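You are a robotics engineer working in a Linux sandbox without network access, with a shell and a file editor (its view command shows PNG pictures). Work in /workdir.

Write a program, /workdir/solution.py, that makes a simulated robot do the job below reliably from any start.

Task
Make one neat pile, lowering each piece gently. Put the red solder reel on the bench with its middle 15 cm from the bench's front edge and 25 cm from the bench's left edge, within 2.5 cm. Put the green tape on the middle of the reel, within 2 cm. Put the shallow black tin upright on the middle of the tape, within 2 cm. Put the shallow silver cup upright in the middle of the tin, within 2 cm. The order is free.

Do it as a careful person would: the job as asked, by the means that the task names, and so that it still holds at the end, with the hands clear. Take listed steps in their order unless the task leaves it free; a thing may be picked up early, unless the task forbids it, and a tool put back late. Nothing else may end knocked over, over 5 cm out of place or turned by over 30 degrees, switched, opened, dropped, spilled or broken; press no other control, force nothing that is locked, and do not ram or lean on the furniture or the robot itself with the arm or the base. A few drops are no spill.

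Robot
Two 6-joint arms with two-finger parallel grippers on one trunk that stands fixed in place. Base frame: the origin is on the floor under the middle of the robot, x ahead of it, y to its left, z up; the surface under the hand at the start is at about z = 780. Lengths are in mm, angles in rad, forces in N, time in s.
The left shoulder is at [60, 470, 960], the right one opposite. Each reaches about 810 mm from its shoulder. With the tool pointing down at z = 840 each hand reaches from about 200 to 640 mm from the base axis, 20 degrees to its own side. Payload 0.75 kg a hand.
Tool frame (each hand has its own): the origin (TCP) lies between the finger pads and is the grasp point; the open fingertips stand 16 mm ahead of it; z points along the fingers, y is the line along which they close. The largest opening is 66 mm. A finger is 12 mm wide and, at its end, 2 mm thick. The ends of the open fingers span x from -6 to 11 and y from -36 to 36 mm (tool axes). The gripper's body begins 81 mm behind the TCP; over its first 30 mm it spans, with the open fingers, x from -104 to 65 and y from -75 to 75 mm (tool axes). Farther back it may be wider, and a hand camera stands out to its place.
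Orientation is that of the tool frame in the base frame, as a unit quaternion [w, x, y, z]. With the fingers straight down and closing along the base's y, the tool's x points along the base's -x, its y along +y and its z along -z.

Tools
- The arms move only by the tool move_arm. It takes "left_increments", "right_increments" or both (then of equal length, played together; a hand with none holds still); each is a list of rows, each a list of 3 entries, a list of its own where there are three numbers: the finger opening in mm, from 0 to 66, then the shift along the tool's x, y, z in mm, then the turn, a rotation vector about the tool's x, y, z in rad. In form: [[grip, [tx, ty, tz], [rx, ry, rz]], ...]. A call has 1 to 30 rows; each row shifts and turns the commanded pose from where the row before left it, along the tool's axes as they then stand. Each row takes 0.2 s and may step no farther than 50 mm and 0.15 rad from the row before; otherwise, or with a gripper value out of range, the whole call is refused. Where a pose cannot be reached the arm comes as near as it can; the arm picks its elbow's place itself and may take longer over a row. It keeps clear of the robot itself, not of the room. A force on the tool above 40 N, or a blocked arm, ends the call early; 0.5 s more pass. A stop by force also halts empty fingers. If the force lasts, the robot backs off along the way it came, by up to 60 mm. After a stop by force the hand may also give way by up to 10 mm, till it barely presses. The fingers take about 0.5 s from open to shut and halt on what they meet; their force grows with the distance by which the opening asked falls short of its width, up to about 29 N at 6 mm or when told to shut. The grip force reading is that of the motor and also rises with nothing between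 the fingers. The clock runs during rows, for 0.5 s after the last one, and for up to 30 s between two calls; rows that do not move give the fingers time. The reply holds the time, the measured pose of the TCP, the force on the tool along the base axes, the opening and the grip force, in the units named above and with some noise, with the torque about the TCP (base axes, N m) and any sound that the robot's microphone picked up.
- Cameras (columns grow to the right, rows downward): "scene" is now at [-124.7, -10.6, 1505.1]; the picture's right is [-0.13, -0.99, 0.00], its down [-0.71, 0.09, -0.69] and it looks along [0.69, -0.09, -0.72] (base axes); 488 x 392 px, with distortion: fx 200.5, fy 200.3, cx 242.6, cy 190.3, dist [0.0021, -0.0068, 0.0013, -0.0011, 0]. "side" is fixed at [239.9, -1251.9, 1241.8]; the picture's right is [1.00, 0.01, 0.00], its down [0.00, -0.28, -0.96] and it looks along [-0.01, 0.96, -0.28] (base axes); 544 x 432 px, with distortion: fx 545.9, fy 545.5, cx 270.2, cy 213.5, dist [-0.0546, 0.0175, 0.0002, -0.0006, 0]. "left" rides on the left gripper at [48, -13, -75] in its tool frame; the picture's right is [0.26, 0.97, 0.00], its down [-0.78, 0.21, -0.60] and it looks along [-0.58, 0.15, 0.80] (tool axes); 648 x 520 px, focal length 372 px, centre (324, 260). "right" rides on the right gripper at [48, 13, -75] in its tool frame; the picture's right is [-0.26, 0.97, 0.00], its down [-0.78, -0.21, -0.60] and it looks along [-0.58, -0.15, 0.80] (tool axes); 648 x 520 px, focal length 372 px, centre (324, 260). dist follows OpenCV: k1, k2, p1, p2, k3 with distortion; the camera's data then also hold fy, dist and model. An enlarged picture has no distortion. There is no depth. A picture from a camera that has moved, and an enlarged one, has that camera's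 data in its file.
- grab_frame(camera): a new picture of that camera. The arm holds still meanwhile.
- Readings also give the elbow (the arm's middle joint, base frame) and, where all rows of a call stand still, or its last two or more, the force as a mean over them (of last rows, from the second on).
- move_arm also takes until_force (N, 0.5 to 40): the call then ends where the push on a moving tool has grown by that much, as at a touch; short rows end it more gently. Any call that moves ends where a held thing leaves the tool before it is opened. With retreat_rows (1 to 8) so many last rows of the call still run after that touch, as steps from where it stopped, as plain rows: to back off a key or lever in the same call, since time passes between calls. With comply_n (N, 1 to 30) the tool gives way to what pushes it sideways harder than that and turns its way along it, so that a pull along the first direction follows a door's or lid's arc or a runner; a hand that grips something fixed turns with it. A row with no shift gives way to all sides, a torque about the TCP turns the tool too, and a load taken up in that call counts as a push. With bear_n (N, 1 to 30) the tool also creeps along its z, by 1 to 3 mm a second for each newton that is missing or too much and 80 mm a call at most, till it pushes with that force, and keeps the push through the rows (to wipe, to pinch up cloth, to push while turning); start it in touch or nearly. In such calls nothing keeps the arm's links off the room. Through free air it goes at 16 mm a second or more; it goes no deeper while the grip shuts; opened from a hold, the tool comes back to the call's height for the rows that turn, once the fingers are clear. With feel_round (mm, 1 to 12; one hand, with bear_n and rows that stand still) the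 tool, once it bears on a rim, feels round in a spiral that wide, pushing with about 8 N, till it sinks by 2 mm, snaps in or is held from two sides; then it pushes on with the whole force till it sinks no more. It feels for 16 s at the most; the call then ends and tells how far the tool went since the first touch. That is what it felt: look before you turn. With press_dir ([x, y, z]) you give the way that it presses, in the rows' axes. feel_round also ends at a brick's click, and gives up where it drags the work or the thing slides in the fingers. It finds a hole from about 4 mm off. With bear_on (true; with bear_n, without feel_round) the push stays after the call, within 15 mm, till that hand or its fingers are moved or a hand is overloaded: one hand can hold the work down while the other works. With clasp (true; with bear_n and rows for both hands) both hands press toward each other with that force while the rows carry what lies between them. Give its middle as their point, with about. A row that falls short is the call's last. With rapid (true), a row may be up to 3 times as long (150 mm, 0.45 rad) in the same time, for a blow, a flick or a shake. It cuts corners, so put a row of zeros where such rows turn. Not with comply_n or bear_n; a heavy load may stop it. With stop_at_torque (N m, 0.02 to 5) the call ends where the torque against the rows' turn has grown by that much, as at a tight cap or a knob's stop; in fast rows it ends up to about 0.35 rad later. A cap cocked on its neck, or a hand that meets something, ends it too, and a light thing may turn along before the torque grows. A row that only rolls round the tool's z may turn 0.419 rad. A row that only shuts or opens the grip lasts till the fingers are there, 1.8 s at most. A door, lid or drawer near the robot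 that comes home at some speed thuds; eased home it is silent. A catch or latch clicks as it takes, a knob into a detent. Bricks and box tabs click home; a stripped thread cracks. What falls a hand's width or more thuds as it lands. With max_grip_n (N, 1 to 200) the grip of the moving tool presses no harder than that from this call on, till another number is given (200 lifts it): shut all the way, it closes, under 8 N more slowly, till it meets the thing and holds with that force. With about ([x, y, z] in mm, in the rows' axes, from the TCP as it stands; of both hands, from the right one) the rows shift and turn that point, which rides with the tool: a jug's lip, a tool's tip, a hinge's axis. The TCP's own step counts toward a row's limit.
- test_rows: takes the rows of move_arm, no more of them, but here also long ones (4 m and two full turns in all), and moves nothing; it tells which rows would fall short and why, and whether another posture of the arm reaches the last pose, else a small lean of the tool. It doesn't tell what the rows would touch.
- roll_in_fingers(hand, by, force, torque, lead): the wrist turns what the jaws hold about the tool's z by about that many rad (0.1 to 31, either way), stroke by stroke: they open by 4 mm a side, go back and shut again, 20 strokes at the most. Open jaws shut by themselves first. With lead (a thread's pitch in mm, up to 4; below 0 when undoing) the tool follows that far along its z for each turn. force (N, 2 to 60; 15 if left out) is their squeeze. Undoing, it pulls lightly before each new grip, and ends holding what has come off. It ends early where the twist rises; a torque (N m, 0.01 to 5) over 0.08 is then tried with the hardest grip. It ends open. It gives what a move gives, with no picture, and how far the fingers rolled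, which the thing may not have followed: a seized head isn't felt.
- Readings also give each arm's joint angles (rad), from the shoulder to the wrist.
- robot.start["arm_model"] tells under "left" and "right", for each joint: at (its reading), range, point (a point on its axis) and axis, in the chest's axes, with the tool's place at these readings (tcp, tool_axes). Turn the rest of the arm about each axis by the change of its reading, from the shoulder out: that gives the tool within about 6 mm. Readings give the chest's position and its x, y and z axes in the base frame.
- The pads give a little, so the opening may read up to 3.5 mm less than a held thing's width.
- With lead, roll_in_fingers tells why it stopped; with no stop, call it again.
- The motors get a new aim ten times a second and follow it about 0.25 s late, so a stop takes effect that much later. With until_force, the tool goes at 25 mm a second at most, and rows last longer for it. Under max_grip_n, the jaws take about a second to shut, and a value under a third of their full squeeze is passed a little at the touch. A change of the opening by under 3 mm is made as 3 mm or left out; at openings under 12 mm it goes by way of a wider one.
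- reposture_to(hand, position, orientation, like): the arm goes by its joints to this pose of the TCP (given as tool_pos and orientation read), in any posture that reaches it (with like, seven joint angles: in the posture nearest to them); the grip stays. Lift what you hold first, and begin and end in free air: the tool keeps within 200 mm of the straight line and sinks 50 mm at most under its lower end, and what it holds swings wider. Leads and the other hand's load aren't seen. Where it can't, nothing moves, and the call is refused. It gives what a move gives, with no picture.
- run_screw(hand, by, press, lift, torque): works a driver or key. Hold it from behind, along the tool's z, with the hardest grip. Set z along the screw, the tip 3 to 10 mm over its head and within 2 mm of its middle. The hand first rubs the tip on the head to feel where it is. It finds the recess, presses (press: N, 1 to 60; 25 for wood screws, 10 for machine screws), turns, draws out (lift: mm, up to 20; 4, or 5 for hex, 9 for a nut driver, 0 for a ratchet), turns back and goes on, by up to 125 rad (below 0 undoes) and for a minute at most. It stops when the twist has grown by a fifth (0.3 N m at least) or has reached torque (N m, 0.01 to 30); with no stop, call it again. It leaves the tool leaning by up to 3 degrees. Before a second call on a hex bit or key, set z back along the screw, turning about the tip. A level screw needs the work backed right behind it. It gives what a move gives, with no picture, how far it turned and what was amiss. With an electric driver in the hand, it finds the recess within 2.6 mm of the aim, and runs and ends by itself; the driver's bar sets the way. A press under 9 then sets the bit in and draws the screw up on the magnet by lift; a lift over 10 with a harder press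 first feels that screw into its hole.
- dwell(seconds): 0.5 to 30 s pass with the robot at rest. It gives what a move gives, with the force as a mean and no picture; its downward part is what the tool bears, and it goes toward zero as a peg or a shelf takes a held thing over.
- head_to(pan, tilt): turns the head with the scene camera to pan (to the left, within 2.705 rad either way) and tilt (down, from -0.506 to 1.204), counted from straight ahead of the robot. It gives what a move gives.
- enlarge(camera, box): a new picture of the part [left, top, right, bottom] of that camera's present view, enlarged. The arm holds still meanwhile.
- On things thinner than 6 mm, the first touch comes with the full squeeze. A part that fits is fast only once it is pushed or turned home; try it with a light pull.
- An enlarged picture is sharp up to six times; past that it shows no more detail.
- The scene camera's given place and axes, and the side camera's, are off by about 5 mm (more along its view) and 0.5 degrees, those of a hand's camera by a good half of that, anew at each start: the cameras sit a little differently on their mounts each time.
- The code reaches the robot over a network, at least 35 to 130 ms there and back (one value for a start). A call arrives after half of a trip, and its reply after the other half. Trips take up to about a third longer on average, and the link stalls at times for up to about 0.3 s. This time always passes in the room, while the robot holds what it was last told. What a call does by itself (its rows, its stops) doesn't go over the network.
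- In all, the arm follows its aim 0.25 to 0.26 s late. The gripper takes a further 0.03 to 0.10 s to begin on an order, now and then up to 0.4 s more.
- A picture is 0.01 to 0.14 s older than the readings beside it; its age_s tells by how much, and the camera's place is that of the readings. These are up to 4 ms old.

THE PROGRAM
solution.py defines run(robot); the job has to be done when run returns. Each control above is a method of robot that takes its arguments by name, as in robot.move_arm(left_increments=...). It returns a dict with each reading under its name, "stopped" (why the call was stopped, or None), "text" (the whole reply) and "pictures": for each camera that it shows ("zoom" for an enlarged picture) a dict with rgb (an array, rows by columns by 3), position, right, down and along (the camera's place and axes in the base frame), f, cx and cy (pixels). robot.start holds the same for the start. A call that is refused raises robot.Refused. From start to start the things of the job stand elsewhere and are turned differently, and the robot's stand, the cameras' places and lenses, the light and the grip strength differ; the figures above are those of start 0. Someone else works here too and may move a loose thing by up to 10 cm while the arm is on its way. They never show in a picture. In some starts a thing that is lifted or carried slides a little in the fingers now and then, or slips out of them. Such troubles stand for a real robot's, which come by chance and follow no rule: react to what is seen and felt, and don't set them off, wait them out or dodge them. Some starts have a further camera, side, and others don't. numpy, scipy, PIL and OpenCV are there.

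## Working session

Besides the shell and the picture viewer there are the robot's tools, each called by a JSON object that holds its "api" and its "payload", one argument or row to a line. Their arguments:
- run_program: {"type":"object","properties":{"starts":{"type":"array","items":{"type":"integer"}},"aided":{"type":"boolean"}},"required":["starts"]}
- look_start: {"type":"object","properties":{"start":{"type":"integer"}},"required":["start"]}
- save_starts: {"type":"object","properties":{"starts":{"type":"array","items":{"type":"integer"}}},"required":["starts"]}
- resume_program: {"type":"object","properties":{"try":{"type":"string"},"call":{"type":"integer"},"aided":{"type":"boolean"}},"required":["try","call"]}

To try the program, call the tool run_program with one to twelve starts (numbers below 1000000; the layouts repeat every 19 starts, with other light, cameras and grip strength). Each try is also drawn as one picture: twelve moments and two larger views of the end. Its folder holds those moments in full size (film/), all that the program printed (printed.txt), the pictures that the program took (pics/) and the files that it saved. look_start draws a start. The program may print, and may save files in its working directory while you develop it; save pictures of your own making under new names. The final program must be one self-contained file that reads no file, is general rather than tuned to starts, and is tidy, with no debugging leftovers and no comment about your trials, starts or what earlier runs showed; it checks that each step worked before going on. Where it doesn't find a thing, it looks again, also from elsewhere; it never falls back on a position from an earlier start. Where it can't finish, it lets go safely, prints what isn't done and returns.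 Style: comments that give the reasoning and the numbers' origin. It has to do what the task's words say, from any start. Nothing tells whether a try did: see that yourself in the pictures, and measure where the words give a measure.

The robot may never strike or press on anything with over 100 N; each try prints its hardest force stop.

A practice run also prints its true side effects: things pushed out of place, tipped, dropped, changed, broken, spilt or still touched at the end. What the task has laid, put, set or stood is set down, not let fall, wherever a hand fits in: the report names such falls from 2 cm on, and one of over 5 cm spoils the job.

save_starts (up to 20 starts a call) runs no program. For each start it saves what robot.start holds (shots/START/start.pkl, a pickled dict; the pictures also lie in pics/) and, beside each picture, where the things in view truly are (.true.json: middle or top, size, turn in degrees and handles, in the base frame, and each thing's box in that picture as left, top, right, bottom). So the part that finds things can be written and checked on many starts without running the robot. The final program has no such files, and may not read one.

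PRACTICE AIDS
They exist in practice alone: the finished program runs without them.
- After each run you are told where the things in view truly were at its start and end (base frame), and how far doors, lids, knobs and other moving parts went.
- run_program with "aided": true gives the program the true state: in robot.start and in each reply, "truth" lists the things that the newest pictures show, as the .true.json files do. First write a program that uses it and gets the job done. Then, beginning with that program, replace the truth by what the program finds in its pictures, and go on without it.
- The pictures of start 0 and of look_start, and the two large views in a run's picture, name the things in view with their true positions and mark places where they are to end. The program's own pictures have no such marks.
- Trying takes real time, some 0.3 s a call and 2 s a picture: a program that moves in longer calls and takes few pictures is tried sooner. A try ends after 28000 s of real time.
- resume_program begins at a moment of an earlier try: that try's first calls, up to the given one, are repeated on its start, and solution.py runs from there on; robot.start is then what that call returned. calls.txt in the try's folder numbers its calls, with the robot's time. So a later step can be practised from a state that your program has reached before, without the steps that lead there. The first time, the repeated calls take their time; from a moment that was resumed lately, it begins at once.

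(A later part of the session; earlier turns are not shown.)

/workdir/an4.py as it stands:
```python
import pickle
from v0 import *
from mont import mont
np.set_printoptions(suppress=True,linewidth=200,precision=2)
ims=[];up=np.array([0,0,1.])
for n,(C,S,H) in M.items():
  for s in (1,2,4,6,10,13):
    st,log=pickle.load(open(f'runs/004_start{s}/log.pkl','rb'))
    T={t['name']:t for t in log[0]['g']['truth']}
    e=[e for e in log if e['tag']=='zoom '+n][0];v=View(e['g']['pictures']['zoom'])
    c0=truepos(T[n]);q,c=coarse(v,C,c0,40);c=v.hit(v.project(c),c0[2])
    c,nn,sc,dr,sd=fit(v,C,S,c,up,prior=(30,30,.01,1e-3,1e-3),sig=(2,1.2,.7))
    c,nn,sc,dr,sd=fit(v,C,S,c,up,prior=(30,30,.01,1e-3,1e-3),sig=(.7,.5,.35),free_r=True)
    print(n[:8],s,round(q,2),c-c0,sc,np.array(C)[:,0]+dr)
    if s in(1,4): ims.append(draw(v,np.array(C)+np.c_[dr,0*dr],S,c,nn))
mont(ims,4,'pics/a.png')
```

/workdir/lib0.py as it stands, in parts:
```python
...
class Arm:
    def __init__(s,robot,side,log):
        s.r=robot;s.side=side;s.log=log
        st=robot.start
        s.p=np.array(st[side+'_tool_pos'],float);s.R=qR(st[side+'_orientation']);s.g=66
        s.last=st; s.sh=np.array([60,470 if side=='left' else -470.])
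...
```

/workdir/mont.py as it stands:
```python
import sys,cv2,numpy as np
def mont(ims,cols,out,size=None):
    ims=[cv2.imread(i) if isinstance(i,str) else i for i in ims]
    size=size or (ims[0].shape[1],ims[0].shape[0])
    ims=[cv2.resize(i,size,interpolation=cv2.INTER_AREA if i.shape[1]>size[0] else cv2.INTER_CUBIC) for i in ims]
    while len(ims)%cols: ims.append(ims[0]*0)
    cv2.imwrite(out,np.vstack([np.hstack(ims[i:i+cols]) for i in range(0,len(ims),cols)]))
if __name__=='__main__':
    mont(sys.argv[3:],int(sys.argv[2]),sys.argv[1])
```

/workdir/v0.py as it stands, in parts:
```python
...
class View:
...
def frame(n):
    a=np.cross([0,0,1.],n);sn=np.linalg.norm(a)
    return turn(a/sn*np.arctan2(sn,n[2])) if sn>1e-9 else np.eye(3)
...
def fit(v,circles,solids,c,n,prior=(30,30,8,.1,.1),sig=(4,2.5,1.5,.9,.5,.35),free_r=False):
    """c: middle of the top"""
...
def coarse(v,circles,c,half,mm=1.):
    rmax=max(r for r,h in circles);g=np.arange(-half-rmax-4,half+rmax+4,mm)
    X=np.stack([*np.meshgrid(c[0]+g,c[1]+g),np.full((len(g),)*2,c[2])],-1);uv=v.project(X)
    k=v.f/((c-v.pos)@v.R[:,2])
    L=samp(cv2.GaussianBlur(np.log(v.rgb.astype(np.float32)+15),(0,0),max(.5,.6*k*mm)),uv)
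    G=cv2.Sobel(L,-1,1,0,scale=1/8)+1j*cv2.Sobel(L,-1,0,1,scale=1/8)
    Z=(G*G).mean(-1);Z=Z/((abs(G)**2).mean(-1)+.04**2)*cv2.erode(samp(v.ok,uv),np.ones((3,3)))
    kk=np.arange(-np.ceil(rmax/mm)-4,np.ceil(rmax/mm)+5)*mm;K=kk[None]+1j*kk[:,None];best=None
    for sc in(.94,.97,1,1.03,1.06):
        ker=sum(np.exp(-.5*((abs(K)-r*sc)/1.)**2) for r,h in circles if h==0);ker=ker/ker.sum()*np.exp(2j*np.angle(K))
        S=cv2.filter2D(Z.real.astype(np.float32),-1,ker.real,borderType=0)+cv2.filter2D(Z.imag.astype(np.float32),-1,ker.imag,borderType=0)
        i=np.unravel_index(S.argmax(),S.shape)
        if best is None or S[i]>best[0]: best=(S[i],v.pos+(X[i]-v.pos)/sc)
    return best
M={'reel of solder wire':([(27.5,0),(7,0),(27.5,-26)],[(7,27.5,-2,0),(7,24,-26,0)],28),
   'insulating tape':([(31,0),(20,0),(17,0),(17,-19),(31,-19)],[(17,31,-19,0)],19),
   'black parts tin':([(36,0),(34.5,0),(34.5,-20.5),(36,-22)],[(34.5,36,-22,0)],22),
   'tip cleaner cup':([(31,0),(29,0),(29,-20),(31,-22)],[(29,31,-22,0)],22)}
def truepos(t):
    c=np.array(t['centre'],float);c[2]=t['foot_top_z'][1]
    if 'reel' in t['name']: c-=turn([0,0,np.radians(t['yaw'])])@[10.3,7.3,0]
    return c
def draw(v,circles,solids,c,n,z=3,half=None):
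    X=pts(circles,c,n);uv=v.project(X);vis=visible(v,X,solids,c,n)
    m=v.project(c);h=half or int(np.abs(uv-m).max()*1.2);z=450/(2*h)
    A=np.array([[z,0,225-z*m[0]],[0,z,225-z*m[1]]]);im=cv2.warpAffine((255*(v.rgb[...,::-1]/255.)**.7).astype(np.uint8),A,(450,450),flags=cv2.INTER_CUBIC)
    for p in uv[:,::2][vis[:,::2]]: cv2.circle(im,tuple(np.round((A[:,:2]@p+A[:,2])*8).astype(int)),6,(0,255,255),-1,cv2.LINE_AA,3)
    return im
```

View /workdir/pics/a.png

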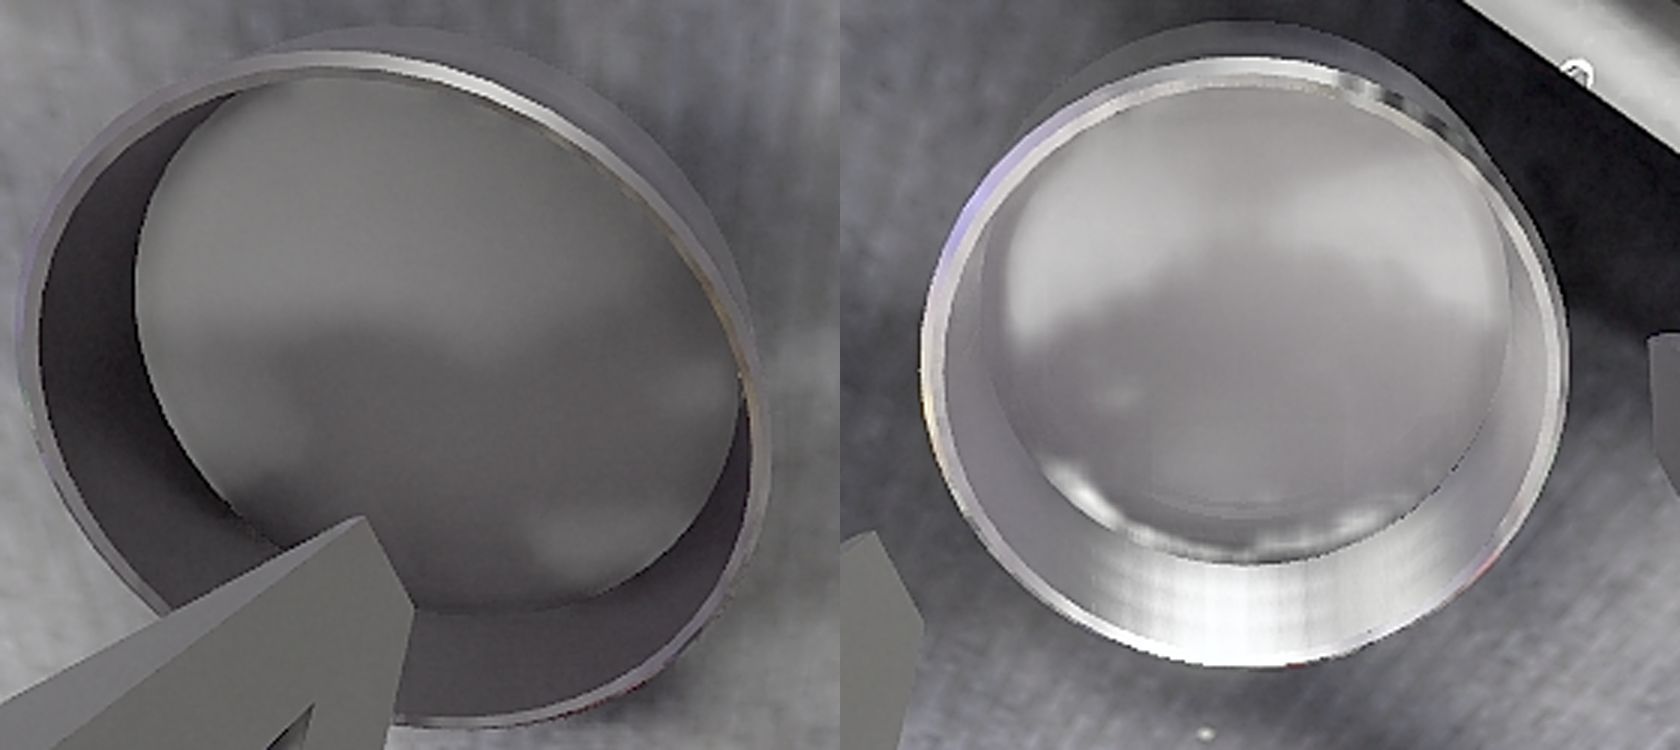

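```bash
cd /workdir; sed -i "s/log\[0\]\['g'\]/log[2]['g']/" an4.py; python3 an4.py
```

```text
reel of  1 0.8 [-1.36 -5.75  0.  ] [0.94 0.85 0.74] [27.99  7.68 28.2 ]
reel of  2 0.82 [-1.27  7.07  0.  ] [0.91 0.81 0.85] [27.71  7.53 27.8 ]
reel of  4 0.82 [4.38 7.2  0.  ] [0.92 0.67 0.76] [28.23  7.51 28.52]
reel of  6 0.8 [-11.9   -3.49   0.  ] [0.92 0.79 0.66] [27.35  7.54 27.61]
reel of  10 0.82 [  5.63 -11.09   0.  ] [0.87 0.74 0.64] [27.96  7.4  28.26]
reel of  13 0.86 [  0.85 -10.6    0.  ] [0.89 0.84 0.75] [27.66  7.48 27.69]
insulati 1 0.83 [-1.57 -5.42  0.  ] [0.98 0.91 0.98 0.72 0.74] [31.22 20.53 17.16 17.23 31.12]
insulati 2 0.89 [-0.89  7.    0.  ] [0.97 0.98 0.98 0.79 0.82] [30.9  20.29 17.   17.04 30.84]
insulati 4 0.87 [3.81 8.16 0.  ] [0.97 0.96 0.98 0.77 0.78] [31.41 20.67 17.13 17.33 31.2 ]
insulati 6 0.86 [-8.6  -4.69 -0.  ] [0.96 0.96 0.98 0.82 0.74] [30.56 20.06 16.71 16.98 30.37]
insulati 10 0.89 [  5.75 -11.44   0.  ] [0.95 0.98 0.98 0.67 0.69] [31.09 20.4  16.97 17.23 30.8 ]
insulati 13 0.89 [ 1.06 -9.74  0.  ] [0.96 0.98 0.98 0.67 0.21] [30.86 20.24 17.01 17.15 30.64]
black pa 1 0.72 [-0.5  -6.02  0.  ] [0.82 0.83 0.8  0.51] [35.08 35.07 34.95 36.09]
black pa 2 0.72 [-0.12  9.19  0.  ] [0.82 0.82 0.85 0.46] [34.7  34.68 34.5  35.78]
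black pa 4 0.74 [2.61 6.1  0.  ] [0.8  0.8  0.82 0.52] [35.06 35.05 35.02 35.99]
black pa 6 0.76 [-13.95   0.19  -0.  ] [0.64 0.84 0.85 0.53] [36.28 33.97 34.05 34.86]
black pa 10 0.75 [  4.91 -10.92   0.  ] [0.68 0.75 0.76 0.43] [37.03 34.78 34.83 35.99]
black pa 13 0.74 [ 0.98 -8.09  0.  ] [0.81 0.81 0.77 0.44] [34.72 34.71 34.61 35.71]
tip clea 1 0.74 [-1.29 -5.46 -0.  ] [0.92 0.63 0.48 0.52] [31.06 28.83 29.77 29.55]
tip clea 2 0.73 [ 0.43  8.33 -0.  ] [0.92 0.68 0.67 0.5 ] [30.72 28.72 29.55 30.84]
tip clea 4 0.75 [2.41 6.77 0.  ] [0.93 0.7  0.58 0.47] [31.23 29.01 30.04 31.37]
tip clea 6 0.76 [-10.72   0.7   -0.  ] [0.93 0.63 0.57 0.55] [30.34 28.17 29.4  30.14]
tip clea 10 0.76 [  5.04 -10.63  -0.  ] [0.93 0.69 0.62 0.42] [30.98 28.8  29.84 29.27]
tip clea 13 0.75 [ 0.77 -8.74 -0.  ] [0.94 0.7  0.63 0.47] [30.73 28.7  29.59 30.83]
```

View /workdir/pics/a.png

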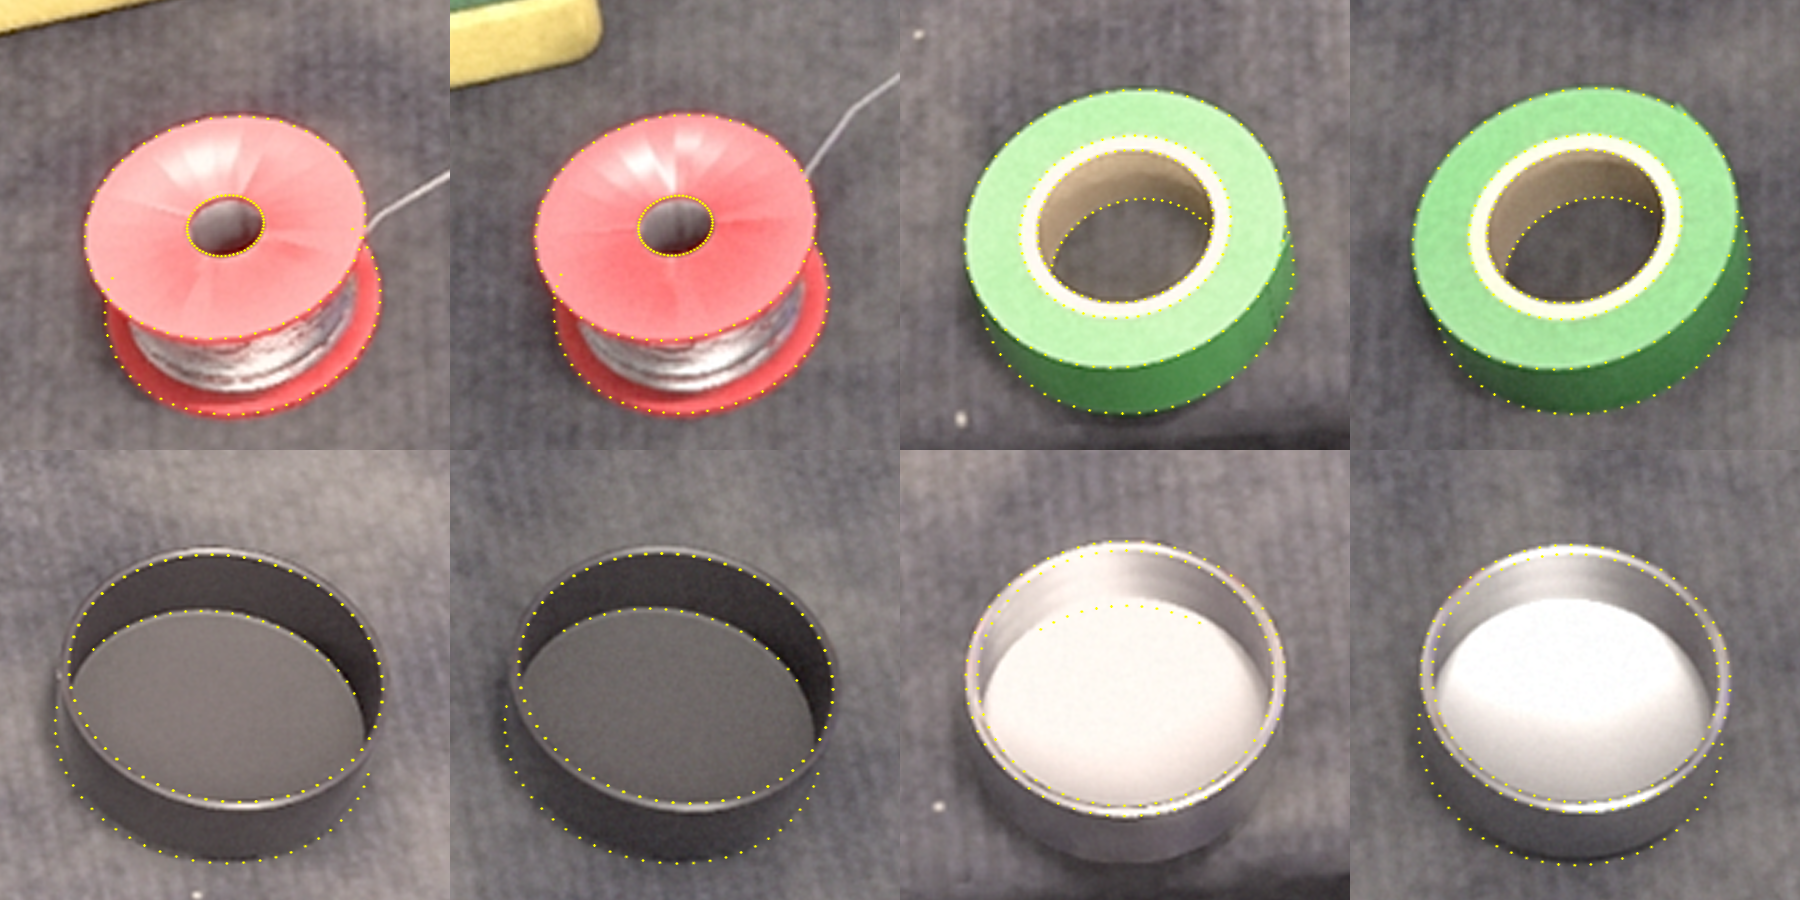

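```bash
cd /workdir; python3 - <<'E'
s=open('v0.py').read()
a=s.index("M={");b=s.index("def truepos")
s=s[:a]+"""M={'reel of solder wire':([(27.8,0),(7.5,0),(27.8,-26.5)],[(7.5,27.8,-2,0),(7.5,24,-26,0)],28),
   'insulating tape':([(30.95,0),(20.3,0),(17,0),(17,-19),(30.95,-19)],[(17,30.95,-19,0)],19),
   'black parts tin':([(36.9,-.5),(34.8,0),(34.8,-20),(36.9,-21)],[(34.8,36.9,-22,0)],22),
   'tip cleaner cup':([(30.9,-.5),(28.8,0),(28.8,-19.5),(30.9,-21)],[(28.8,30.9,-22,0)],22)}
"""+s[b:]
s=s.replace("if h==0)","if h>-1)")
open('v0.py','w').write(s)
E
cat > an5.py <<'E'
import pickle,sys,time
from v0 import *
from lib0 import qR
from mont import mont
np.set_printoptions(suppress=True,linewidth=200,precision=1)
ims=[];up=np.array([0,0,1.]);out=[]
for s in map(int,sys.argv[1:]):
    st,log=pickle.load(open(f'runs/004_start{s}/log.pkl','rb'))
    for e in log:
        n=e['tag'].replace('small ','')
        if n not in M or 'g' not in e: continue
        T={t['name']:t for t in e['g']['truth']}
        if n not in T: continue
        side=e['side'];C,S,H=M[n];v=View(e['g']['pictures'][side]);c0=truepos(T[n]);t0=time.time()
        q,c=coarse(v,C,c0,30)
        c,nn,sc,dr,sd=fit(v,C,S,c,up,sig=(1.5,1,.7,.5,.35,.3))
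        # camera position in the true frame, were the yaw right
        F=frame(nn);cam=c0+(v.pos-c)@F
        tcp=c0+(np.array(e['r'][side+'_tool_pos'])-c)@F
        out.append((s,side,e['tag'],c,nn,c0,sc,v.pos,v.R,e['r']))
        print(s,e['tag'][:9].ljust(9),np.array(e['r'][side+'_tool_pos']),'%.2f'%q,'dc',c-c0,'tilt',np.degrees(nn[:2]),'tcp err',tcp-e['r'][side+'_tool_pos'],'sc',(sc*100).astype(int),'sd',sd[2:3],np.degrees(sd[3:5]))
        if not e['tag'].startswith('small'): ims.append(draw(v,C,S,c,nn))
mont(ims[:20],5,'pics/a.png',(380,380))
pickle.dump(out,open('fits.pkl','wb'))
E
python3 an5.py 2
```

```text
2 reel of s [373.4 116.9 943.8] 0.86 dc [ 7.7  8.5 -1.8] tilt [-0.9 -1.4] tcp err [-5.5 -5.1  2.1] sc [81 68 86] sd [0.6] [0.5 0.6]
2 reel of s [383.5 104.9 897.9] 0.72 dc [ 6.9  6.7 -1.5] tilt [-1.2 -1.4] tcp err [-5.  -4.5  1.9] sc [84 76 84] sd [0.4] [0.6 1.2]
2 reel of s [368.5  99.4 858.5] 0.83 dc [ 6.7  5.3 -1.6] tilt [-0.9 -1.4] tcp err [-5.9 -4.   2.3] sc [89 71 84] sd [0.2] [0.3 0.4]
2 reel of s [365.9 102.2 857.5] 0.78 dc [ 5.   7.  -1.7] tilt [-1.2 -1.9] tcp err [-4.  -5.3  2.6] sc [85 70 87] sd [0.2] [0.3 0.4]
2 reel of s [383.5 115.2 860.3] 0.66 dc [ 5.5  3.8 -3.3] tilt [-0.8 -1.1] tcp err [-4.7 -2.8  3.3] sc [90 75 88] sd [0.3] [0.7 0.5]
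2 small ree [386.4 118.  860.3] 0.64 dc [ 5.4  3.7 -3.2] tilt [-0.9 -1.1] tcp err [-4.5 -2.7  3.1] sc [91 79 89] sd [0.3] [0.7 0.5]
2 small ree [389.3 118.3 861.9] 0.62 dc [ 5.2  3.6 -3.3] tilt [-0.8 -0.9] tcp err [-4.4 -2.7  3.2] sc [92 78 97] sd [0.4] [0.7 0.6]
2 small ree [393.8 117.5 865.5] 0.58 dc [ 5.3  3.8 -3.2] tilt [-0.7 -0.9] tcp err [-4.5 -2.8  3.1] sc [91 77  0] sd [0.5] [0.7 0.8]
2 small ree [392.8 116.3 866. ] 0.57 dc [ 5.1  3.9 -3.4] tilt [-0.8 -0.8] tcp err [-4.3 -3.   3.2] sc [94 81  0] sd [0.5] [0.8 0.8]
2 small ree [389.9 115.8 864.1] 0.60 dc [ 5.5  4.  -3.1] tilt [-0.5 -0.9] tcp err [-4.9 -3.1  3.1] sc [91 81  0] sd [0.4] [0.7 0.8]
2 small ree [384.9 115.9 861.1] 0.65 dc [ 5.3  3.8 -3.3] tilt [-0.9 -1. ] tcp err [-4.5 -2.9  3.3] sc [92 77 82] sd [0.4] [0.7 0.5]
2 small ree [383.3 120.  860.8] 0.69 dc [ 5.5  3.6 -3.5] tilt [-0.7 -1.1] tcp err [-4.8 -2.5  3.4] sc [90 75 86] sd [0.3] [0.6 0.4]
2 small ree [383.3 125.2 860.7] 0.71 dc [ 5.1  3.6 -3.7] tilt [-0.5 -1.1] tcp err [-4.6 -2.5  3.6] sc [87 79 87] sd [0.3] [0.5 0.4]
2 small ree [382.3 124.2 861. ] 0.71 dc [ 5.3  3.6 -3.4] tilt [-0.6 -1.1] tcp err [-4.7 -2.5  3.3] sc [86 79 89] sd [0.3] [0.5 0.4]
2 small ree [382.1 118.5 865.2] 0.66 dc [ 5.2  3.7 -3.3] tilt [-0.9 -1.2] tcp err [-4.3 -2.5  3.3] sc [92 81 82] sd [0.3] [0.7 0.5]
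2 small ree [381.6 119.1 867.8] 0.69 dc [ 5.4  3.9 -3.2] tilt [-0.8 -1.4] tcp err [-4.6 -2.3  3.2] sc [90 77 80] sd [0.4] [0.7 0.4]
2 small ree [381.8 118.8 876.5] 0.65 dc [ 5.8  4.3 -3.1] tilt [-0.9 -1.1] tcp err [-4.7 -2.9  3.1] sc [93 74 82] sd [0.4] [0.7 0.5]
2 small ree [381.7 119.1 886.3] 0.63 dc [ 5.6  4.5 -3.1] tilt [-0.9 -0.9] tcp err [-4.2 -3.1  3.1] sc [93 71 92] sd [0.5] [0.8 0.6]
2 small ree [384.2 116.1 887.7] 0.57 dc [ 5.8  4.4 -3.1] tilt [-0.8 -0.9] tcp err [-4.5 -3.2  3.1] sc [93 72  0] sd [0.6] [0.8 0.8]
2 small ree [386.1 114.1 887.2] 0.49 dc [ 5.4  4.4 -2.9] tilt [-1.5 -0.6] tcp err [-3.3 -3.4  2.7] sc [92 76  0] sd [0.6] [1.  0.9]
2 small ree [385.9 114.1 879.4] 0.55 dc [ 5.4  4.1 -3. ] tilt [-0.9 -0.9] tcp err [-4.3 -2.9  3. ] sc [93 74  0] sd [0.5] [0.8 0.8]
2 insulatin [278.5 131.  932.5] 0.87 dc [ 9.2  8.5 -1.1] tilt [-1.1 -1.3] tcp err [-6.7 -5.3  1.8] sc [93 96 96 87 64] sd [0.4] [0.4 0.5]
2 insulatin [293.6 153.8 897.3] 0.86 dc [ 7.7  7.2 -2.3] tilt [-0.7 -1. ] tcp err [-6.5 -5.4  2.3] sc [94 95 93 82 75] sd [0.3] [0.4 0.4]
2 insulatin [279.9 142.6 857.2] 0.87 dc [ 7.   5.5 -2.4] tilt [-0.8 -1.2] tcp err [-6.1 -4.3  2.6] sc [91 94 89 81 84] sd [0.2] [0.3 0.3]
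2 insulatin [288.7 132.  863.4] 0.84 dc [ 7.   7.3 -1.7] tilt [-0.9 -1.5] tcp err [-5.9 -5.5  2.2] sc [87 97 83 91 77] sd [0.2] [0.3 0.3]
2 insulatin [282.1 141.4 865.1] 0.82 dc [ 6.4  4.  -2.8] tilt [-0.5 -0.9] tcp err [-5.8 -2.9  3. ] sc [90 93 87 74 84] sd [0.2] [0.3 0.3]
2 black par [ 358.2 -193.5  942.5] 0.72 dc [-6.3  1.6  2.9] tilt [-2.5 -1.2] tcp err [12.3  1.4 -3.1] sc [59 81 52 46] sd [0.4] [0.5 0.5]
2 black par [ 355.9 -195.   898.1] 0.77 dc [-5.9  0.5  4.2] tilt [-0.4 -0.8] tcp err [ 6.5  0.8 -4.1] sc [61 76 52 15] sd [0.3] [0.4 0.4]
2 black par [ 348.  -172.   856.7] 0.76 dc [-7.4 -0.2  4.2] tilt [-0.6  1.3] tcp err [ 7.9 -0.9 -3.9] sc [59 72 55 14] sd [0.2] [0.3 0.3]
2 black par [ 361.4 -170.   862.3] 0.70 dc [-5.4  3.8  1.7] tilt [1.9 2.4] tcp err [ 3.4 -6.3 -1. ] sc [51 46 68 34] sd [0.2] [0.4 0.3]
2 black par [ 365.8 -198.5  864.1] 0.56 dc [-6.1  0.7  3.5] tilt [ 1.2 -1.4] tcp err [ 4.8  0.8 -2.8] sc [64 91 64  3] sd [0.2] [0.4 0.3]
2 small bla [ 367.8 -200.8  864.2] 0.56 dc [-6.1  0.7  3.6] tilt [ 1.  -1.4] tcp err [ 5.1  0.7 -2.9] sc [64 94 65  9] sd [0.2] [0.4 0.3]
2 small bla [ 371.8 -200.1  867.4] 0.53 dc [-6.1  1.2  3.4] tilt [ 1.4 -1.5] tcp err [ 4.6  0.4 -2.5] sc [68 91 71 18] sd [0.3] [0.5 0.3]
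2 small bla [ 376.7 -198.9  871.1] 0.46 dc [-6.3  1.7  3.4] tilt [ 1.5 -1.7] tcp err [ 4.5  0.2 -2.3] sc [68 93 75 83] sd [0.3] [0.6 0.4]
2 small bla [ 376.6 -198.7  871.2] 0.46 dc [-6.2  1.8  3.4] tilt [ 1.4 -1.7] tcp err [ 4.5  0.2 -2.3] sc [66 92 74 95] sd [0.3] [0.6 0.4]
2 small bla [ 372.3 -199.   868.5] 0.51 dc [-6.3  1.4  3.3] tilt [ 1.2 -1.4] tcp err [ 5.   0.1 -2.5] sc [61 92 71  7] sd [0.3] [0.5 0.4]
2 small bla [ 367.6 -198.5  865.8] 0.56 dc [-6.2  1.1  3.6] tilt [ 1.  -1.3] tcp err [ 5.1  0.3 -3. ] sc [64 94 66  0] sd [0.2] [0.4 0.3]
2 small bla [ 365.3 -195.8  865.9] 0.54 dc [-6.7  0.7  3.5] tilt [ 1.1 -1.4] tcp err [ 5.6  0.7 -3. ] sc [61 92 65  5] sd [0.2] [0.4 0.3]
2 small bla [ 366.  -191.1  868.7] 0.51 dc [-6.7  0.9  3.3] tilt [ 1.4 -1.4] tcp err [ 5.1  0.6 -2.8] sc [64 93 62  0] sd [0.3] [0.5 0.4]
2 small bla [ 367.4 -192.4  868.8] 0.51 dc [-6.8  0.9  3.6] tilt [ 1.2 -1.3] tcp err [ 5.5  0.6 -3.1] sc [69 91 61  0] sd [0.2] [0.5 0.4]
2 small bla [ 367.1 -197.4  865.9] 0.54 dc [-6.4  0.9  3.6] tilt [ 1.2 -1.3] tcp err [ 5.2  0.5 -2.9] sc [65 92 64  5] sd [0.2] [0.4 0.3]
2 small bla [ 364.5 -200.7  871. ] 0.57 dc [-6.1  0.7  3.4] tilt [ 0.9 -1.4] tcp err [ 5.1  0.9 -2.8] sc [59 93 66  5] sd [0.2] [0.4 0.3]
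2 small bla [ 363.4 -201.6  879.4] 0.58 dc [-6.2  1.2  3.9] tilt [ 1.  -1.4] tcp err [ 4.9  0.6 -3.2] sc [64 91 63  2] sd [0.3] [0.4 0.3]
2 small bla [ 363.9 -201.2  889.9] 0.54 dc [-3.8  2.1  0.1] tilt [ 3. -3.] tcp err [-0.8  2.5  1.2] sc [54 63 89 37] sd [0.3] [0.5 0.4]
2 small bla [ 367.8 -198.   891.6] 0.48 dc [-6.8  1.9  3.2] tilt [ 1.4 -1.6] tcp err [ 4.7  0.5 -2.4] sc [60 93 77  0] sd [0.4] [0.6 0.4]
2 small bla [ 368.8 -197.2  887.3] 0.47 dc [-6.8  1.7  3. ] tilt [ 1.5 -1.7] tcp err [ 4.7  0.7 -2.1] sc [63 92 76  0] sd [0.4] [0.6 0.4]
2 small bla [ 369.4 -197.1  877.2] 0.50 dc [-6.5  1.2  3.2] tilt [ 1.5 -1.6] tcp err [ 4.6  0.8 -2.3] sc [66 90 71  0] sd [0.3] [0.5 0.4]
2 tip clean [ 259.7 -142.8  942.4] 0.79 dc [-5.4  0.3  4.4] tilt [-1.4 -0.6] tcp err [ 8.6  1.  -4.6] sc [80 69 53 43] sd [0.5] [0.5 0.5]
2 tip clean [ 251.8 -131.6  896.6] 0.80 dc [-5.7 -0.8  4.3] tilt [ 1.2 -1.6] tcp err [ 3.7  3.4 -4.1] sc [68 75 27 53] sd [0.3] [0.4 0.4]
2 tip clean [ 252.4 -129.7  857.1] 0.78 dc [-5.8 -1.   4. ] tilt [-0.2 -1. ] tcp err [ 6.1  1.8 -4. ] sc [70 71 37 62] sd [0.2] [0.3 0.3]
2 tip clean [ 265.7 -119.3  863.5] 0.66 dc [-6.5  0.2  4.7] tilt [-0.1 -1.5] tcp err [ 6.7  1.3 -4.9] sc [75 68 54  0] sd [0.2] [0.4 0.5]
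2 tip clean [ 244.4 -129.8  864.8] 0.75 dc [-7.  -2.2  3. ] tilt [ 0.5 -1.8] tcp err [ 6.5  4.  -3. ] sc [77 65 73 51] sd [0.2] [0.3 0.3]
```

View /workdir/pics/a.png

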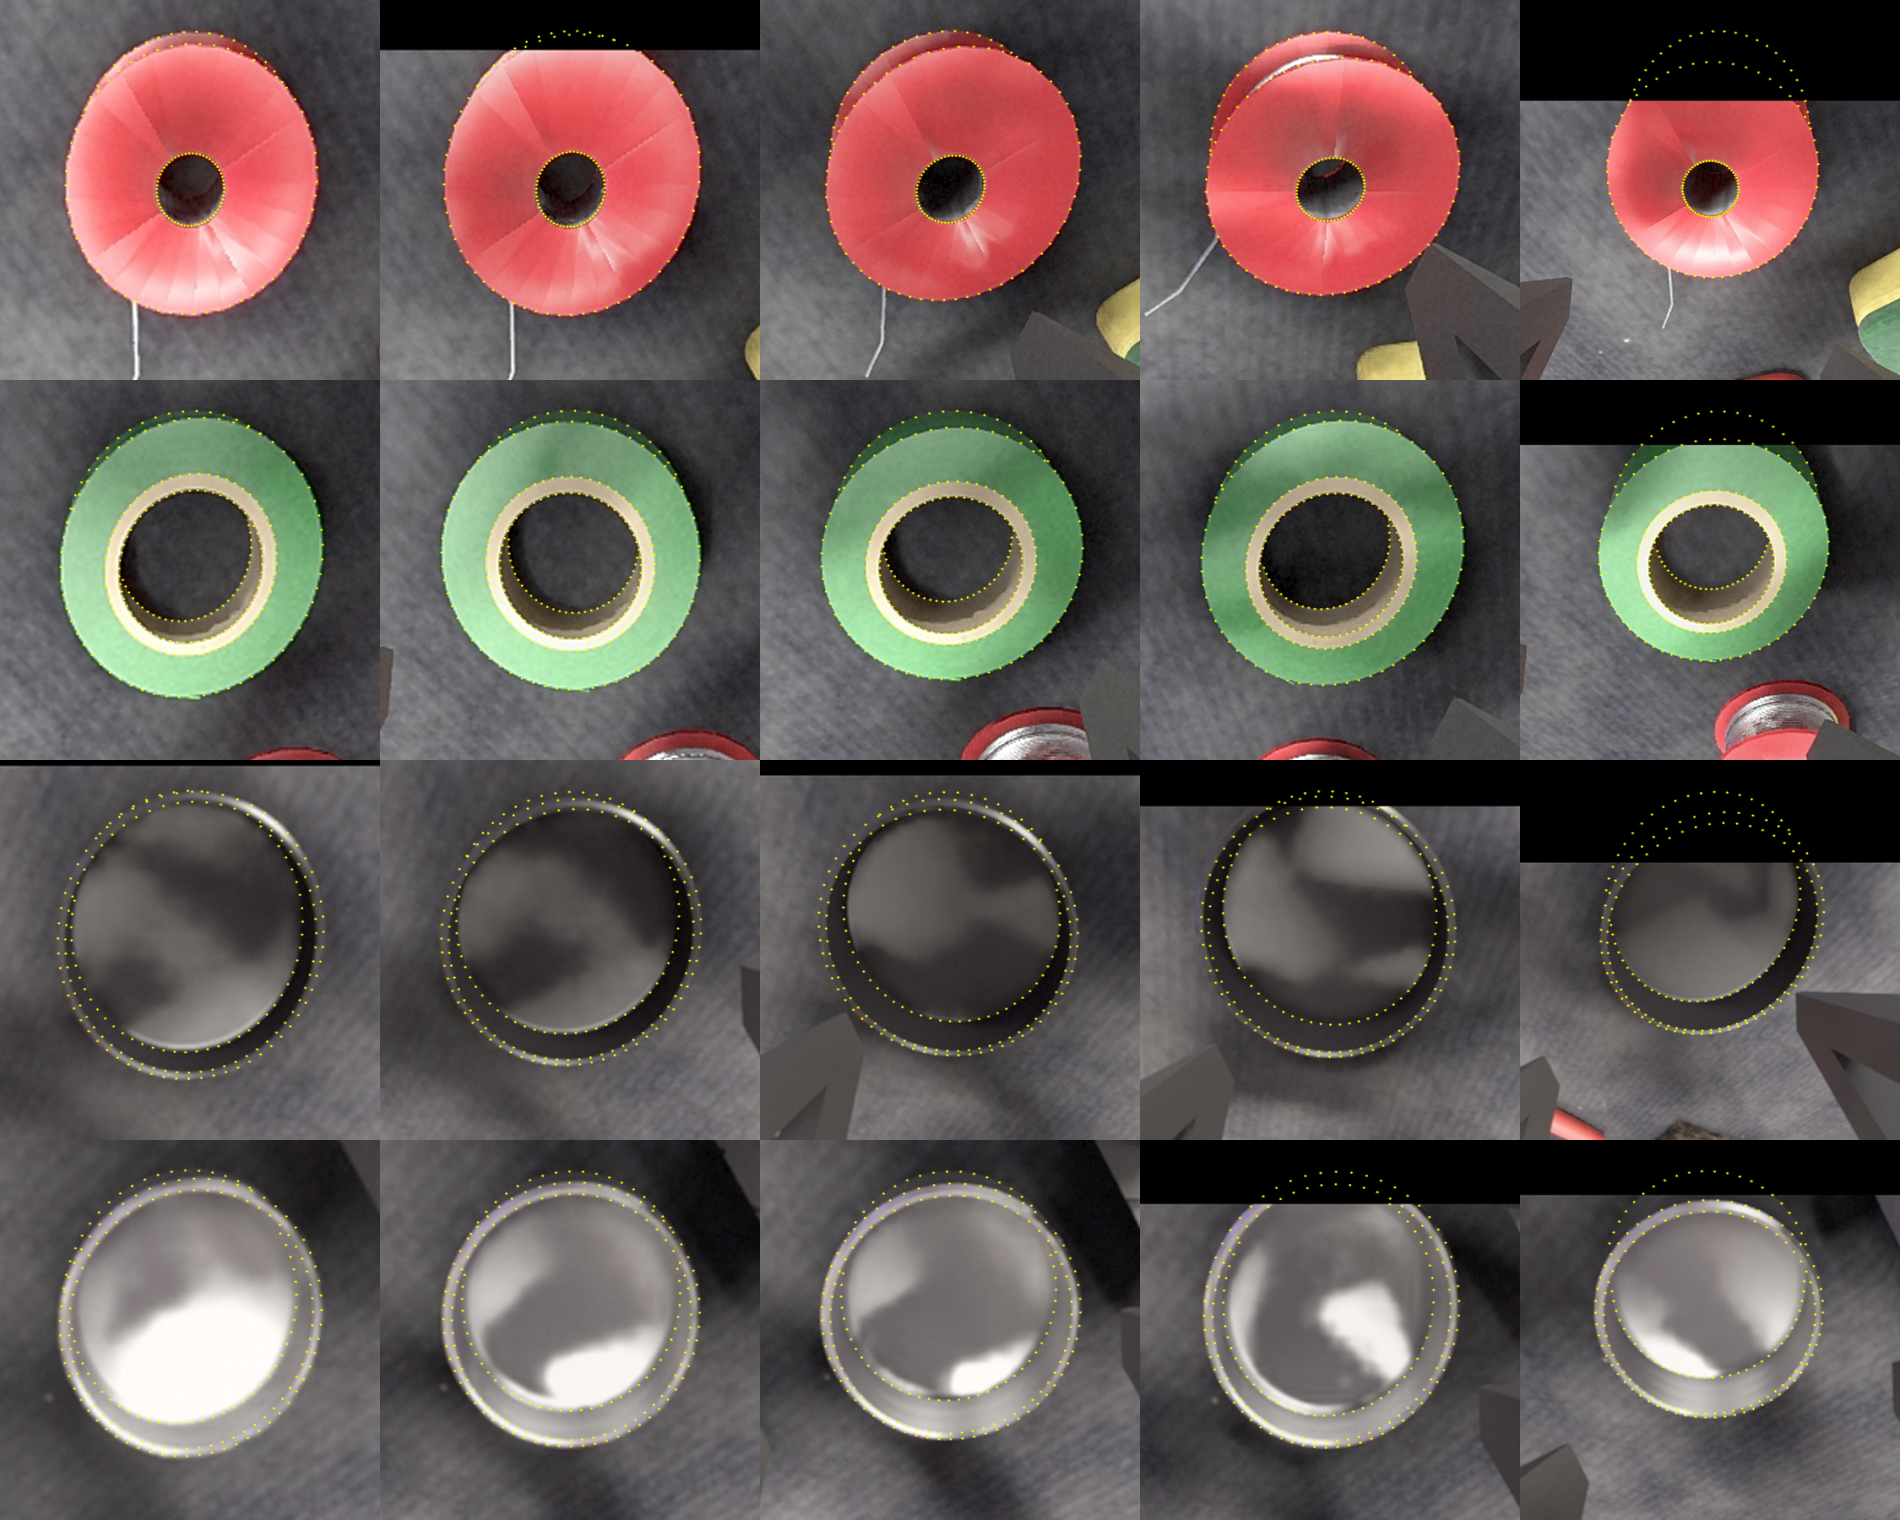

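```bash
cd /workdir; python3 an5.py 1 4 6 10 13 | grep -v small | awk 'NR%5==2||NR%5==0' | cut -c1-150
```

```text
1 reel of s [403.   64.5 897.8] 0.67 dc [ 6.2 12.   1.9] tilt [-0.6 -3.3] tcp err [-5.2 -6.9  0.2] sc [85 60 88] sd [0.4] [0.5 0.8]
1 reel of s [391.6  73.1 857.9] 0.71 dc [ 4.1  8.9 -1.8] tilt [-1.6 -4.2] tcp err [-2.6 -5.1  3.9] sc [83 85 91] sd [0.2] [0.3 0.3]
1 insulatin [272.4  75.  897.4] 0.80 dc [ 7.8 12.8 -0.2] tilt [-1.3 -3.3] tcp err [-5.5 -7.2  1.1] sc [91 81 90 84 92] sd [0.3] [0.3 0.4]
1 insulatin [278.1  75.  862.1] 0.72 dc [ 6.4 11.4 -3.4] tilt [-2.  -3.8] tcp err [-4.  -6.9  4.3] sc [92 85 93 72 82] sd [0.2] [0.3 0.3]
1 black par [ 386.  -180.8  892.6] 0.72 dc [  1.9 -10.3  -0. ] tilt [0.9 3.6] tcp err [-3.4  4.6  1.2] sc [59 83 42 21] sd [0.3] [0.4 0.4]
1 black par [ 376.4 -201.   861.9] 0.77 dc [-0.8 -6.8 -3.7] tilt [0.1 3.4] tcp err [0.7 3.  3.5] sc [74 74 58  9] sd [0.2] [0.2 0.2]
1 tip clean [276.5 -35.5 895.2] 0.78 dc [  6.4 -11.8   1.2] tilt [-1.  2.] tcp err [-4.8  8.6 -0.4] sc [84 68 49 64] sd [0.3] [0.4 0.4]
1 tip clean [272.2 -49.6 858.6] 0.75 dc [ 3.4 -9.1 -2.8] tilt [-1.9  1.8] tcp err [-1.5  7.2  3.2] sc [84 72 73 48] sd [0.2] [0.2 0.2]
4 reel of s [385.5  64.9 898.6] 0.75 dc [0.  5.6 2.7] tilt [-1.  -0.2] tcp err [ 1.5 -5.3 -3. ] sc [91 74  0] sd [0.5] [1.2 1.3]
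4 reel of s [376.5  74.5 858.1] 0.77 dc [-0.3  5.2  1.1] tilt [ 0.1 -1. ] tcp err [ 0.2 -4.3 -1.1] sc [82 84 91] sd [0.2] [0.4 0.3]
4 insulatin [284.6 116.8 899.9] 0.81 dc [0.  7.1 2.4] tilt [ 0.  -0.4] tcp err [-0.1 -6.4 -2.4] sc [94 95 93 89 52] sd [0.3] [0.4 0.4]
4 insulatin [275.4 121.4 864. ] 0.80 dc [-0.1  6.6  1. ] tilt [ 0.1 -0.8] tcp err [-0.  -5.6 -1. ] sc [93 94 95 66 89] sd [0.2] [0.3 0.3]
4 black par [ 371.9 -199.4  897.2] 0.75 dc [ 1.2  9.5 -6.8] tilt [-2.4  1.2] tcp err [  3.1 -11.6   6.6] sc [58 40 66 48] sd [0.3] [0.4 0.4]
4 black par [ 378.7 -195.3  862.3] 0.55 dc [ 3.6  8.1 -3.4] tilt [-0.5  1.1] tcp err [-3.  -9.2  3.4] sc [49 58 71 23] sd [0.3] [0.4 0.3]
4 tip clean [ 252.7 -102.5  895.3] 0.80 dc [-2.8  9.3 -2.2] tilt [ 0.5 -3. ] tcp err [ 1.9 -4.3  2.5] sc [75 63 47 43] sd [0.4] [0.4 0.4]
4 tip clean [ 274.  -109.   864.4] 0.79 dc [ 0.   8.4 -0.3] tilt [-0.3 -2.6] tcp err [ 0.3 -5.5  0.9] sc [74 72 53 51] sd [0.2] [0.3 0.3]
6 reel of s [398.6  62.7 895.6] 0.78 dc [-2.  10.1  3.4] tilt [ 2.  -1.7] tcp err [-0.9 -7.7 -4. ] sc [81 74 82] sd [0.4] [0.4 0.4]
6 reel of s [385.7 123.2 860.4] 0.79 dc [-1.4  8.2 -0.7] tilt [ 1.4 -2.3] tcp err [ 0.1 -6.1 -0.4] sc [91 80 60] sd [0.2] [0.3 0.3]
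6 insulatin [303.1 109.  899.2] 0.80 dc [ 0.1 11.4  3.8] tilt [ 1.4 -1.4] tcp err [-2.4 -9.1 -3.5] sc [93 85 92 90 77] sd [0.3] [0.3 0.3]
6 insulatin [281.7 109.1 864.2] 0.79 dc [2.2 9.9 0.4] tilt [ 0.3 -2.2] tcp err [-2.6 -7.4 -0.4] sc [92 88 94 87 84] sd [0.2] [0.2 0.2]
6 black par [ 454.4 -168.6  897.7] 0.76 dc [ 9.4  2.9 -6.3] tilt [-2.7 -0.6] tcp err [-4.5 -1.7  6.3] sc [64 47 79 57] sd [0.3] [0.4 0.4]
6 black par [ 438.7 -177.1  858.5] 0.72 dc [2.2 8.2 1.5] tilt [-3.2  1.6] tcp err [ 0.9 -9.8 -1.3] sc [68 77 52  9] sd [0.2] [0.2 0.2]
6 tip clean [ 314.1 -190.1  897. ] 0.77 dc [ 7.6  6.8 -1.7] tilt [-4.7  1.1] tcp err [ 0.3 -8.6  2. ] sc [88 73 48 67] sd [0.3] [0.4 0.4]
6 tip clean [ 329.7 -179.   863.8] 0.55 dc [ 2.   9.3 -0.2] tilt [-4.  -0.1] tcp err [ 2.2 -9.2 -0.9] sc [88 81 63 29] sd [0.3] [0.5 0.4]
10 reel of s [368.2 138.1 893.9] 0.85 dc [-0.3  7.1  0.1] tilt [ 1.  -1.9] tcp err [-1.2 -4.2  0. ] sc [88 68 85] sd [0.3] [0.4 0.4]
10 reel of s [351.2 156.9 862.4] 0.81 dc [ 0.3  6.4 -3.1] tilt [ 1.3 -1.7] tcp err [-1.6 -4.7  2.3] sc [90 81 63] sd [0.2] [0.3 0.3]
10 insulatin [287.1 168.5 897. ] 0.75 dc [-0.1  7.3 -0.1] tilt [ 0.4 -1.8] tcp err [-0.5 -4.3  0.6] sc [97 96 93 89  0] sd [0.3] [0.4 0.4]
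10 insulatin [269.7 181.  865.5] 0.81 dc [ 0.6  6.5 -2.7] tilt [ 0.7 -1.6] tcp err [-1.4 -4.5  2.7] sc [90 94 95 79 71] sd [0.2] [0.3 0.3]
10 black par [297.7 -79.9 893.3] 0.71 dc [2.9 3.8 1. ] tilt [ 0.5 -0.2] tcp err [-3.7 -3.5 -1. ] sc [63 84 52 21] sd [0.3] [0.4 0.4]
10 black par [301.4 -80.9 862.7] 0.58 dc [1.6 3.4 2.4] tilt [-0.1 -0. ] tcp err [-1.5 -3.4 -2.4] sc [65 93 47 12] sd [0.2] [0.3 0.3]
10 tip clean [220.5  29.6 897.5] 0.82 dc [2.  5.1 1.5] tilt [-0.9 -1.2] tcp err [-0.5 -3.1 -1.4] sc [88 78 64 64] sd [0.3] [0.4 0.4]
10 tip clean [242.6  25.  857.6] 0.62 dc [1.1 3.9 2.1] tilt [-1.1 -1.5] tcp err [-0.1 -2.5 -2.3] sc [81 80 62 26] sd [0.2] [0.3 0.3]
13 reel of s [240.6 171.6 896.1] 0.88 dc [-0.7 -8.2  2. ] tilt [-0.2  1.8] tcp err [ 1.   5.5 -2. ] sc [88 74 82] sd [0.3] [0.4 0.4]
13 reel of s [266.  196.1 866.3] 0.80 dc [ 1.  -6.1  3.9] tilt [-0.6  1.5] tcp err [-0.4  4.7 -3.5] sc [87 85 78] sd [0.2] [0.3 0.3]
13 insulatin [237.4  78.6 899.4] 0.83 dc [-1.6 -9.3  2. ] tilt [-0.3  2.1] tcp err [ 2.1  5.7 -1.8] sc [87 95 93 79 82] sd [0.3] [0.4 0.3]
13 insulatin [229.2  85.6 862.6] 0.82 dc [-0.9 -7.6  3.5] tilt [-0.5  1.8] tcp err [ 1.4  5.7 -3. ] sc [89 95 94 72 86] sd [0.2] [0.3 0.2]
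13 black par [ 309.9 -145.8  897.4] 0.68 dc [ 7.2  6.7 -4.7] tilt [-2.   0.7] tcp err [-3.7 -8.   5.2] sc [63 84 49 14] sd [0.3] [0.4 0.4]
13 black par [ 300.2 -158.7  863.7] 0.77 dc [ 2.8  8.7 -1.6] tilt [-2.7  0.7] tcp err [ 0.2 -9.5  2.3] sc [68 72 63 19] sd [0.2] [0.2 0.2]
13 tip clean [253.7 -20.2 897.7] 0.81 dc [ 5.4  9.3 -6.9] tilt [-2.9 -1. ] tcp err [-0.3 -7.5  7.4] sc [78 74 58 65] sd [0.3] [0.4 0.4]
13 tip clean [250.3 -23.7 859.5] 0.75 dc [ 1.1 10.3 -4.6] tilt [-3.5 -1.1] tcp err [ 2.7 -9.1  5.3] sc [79 77 68 50] sd [0.2] [0.3 0.3]
```

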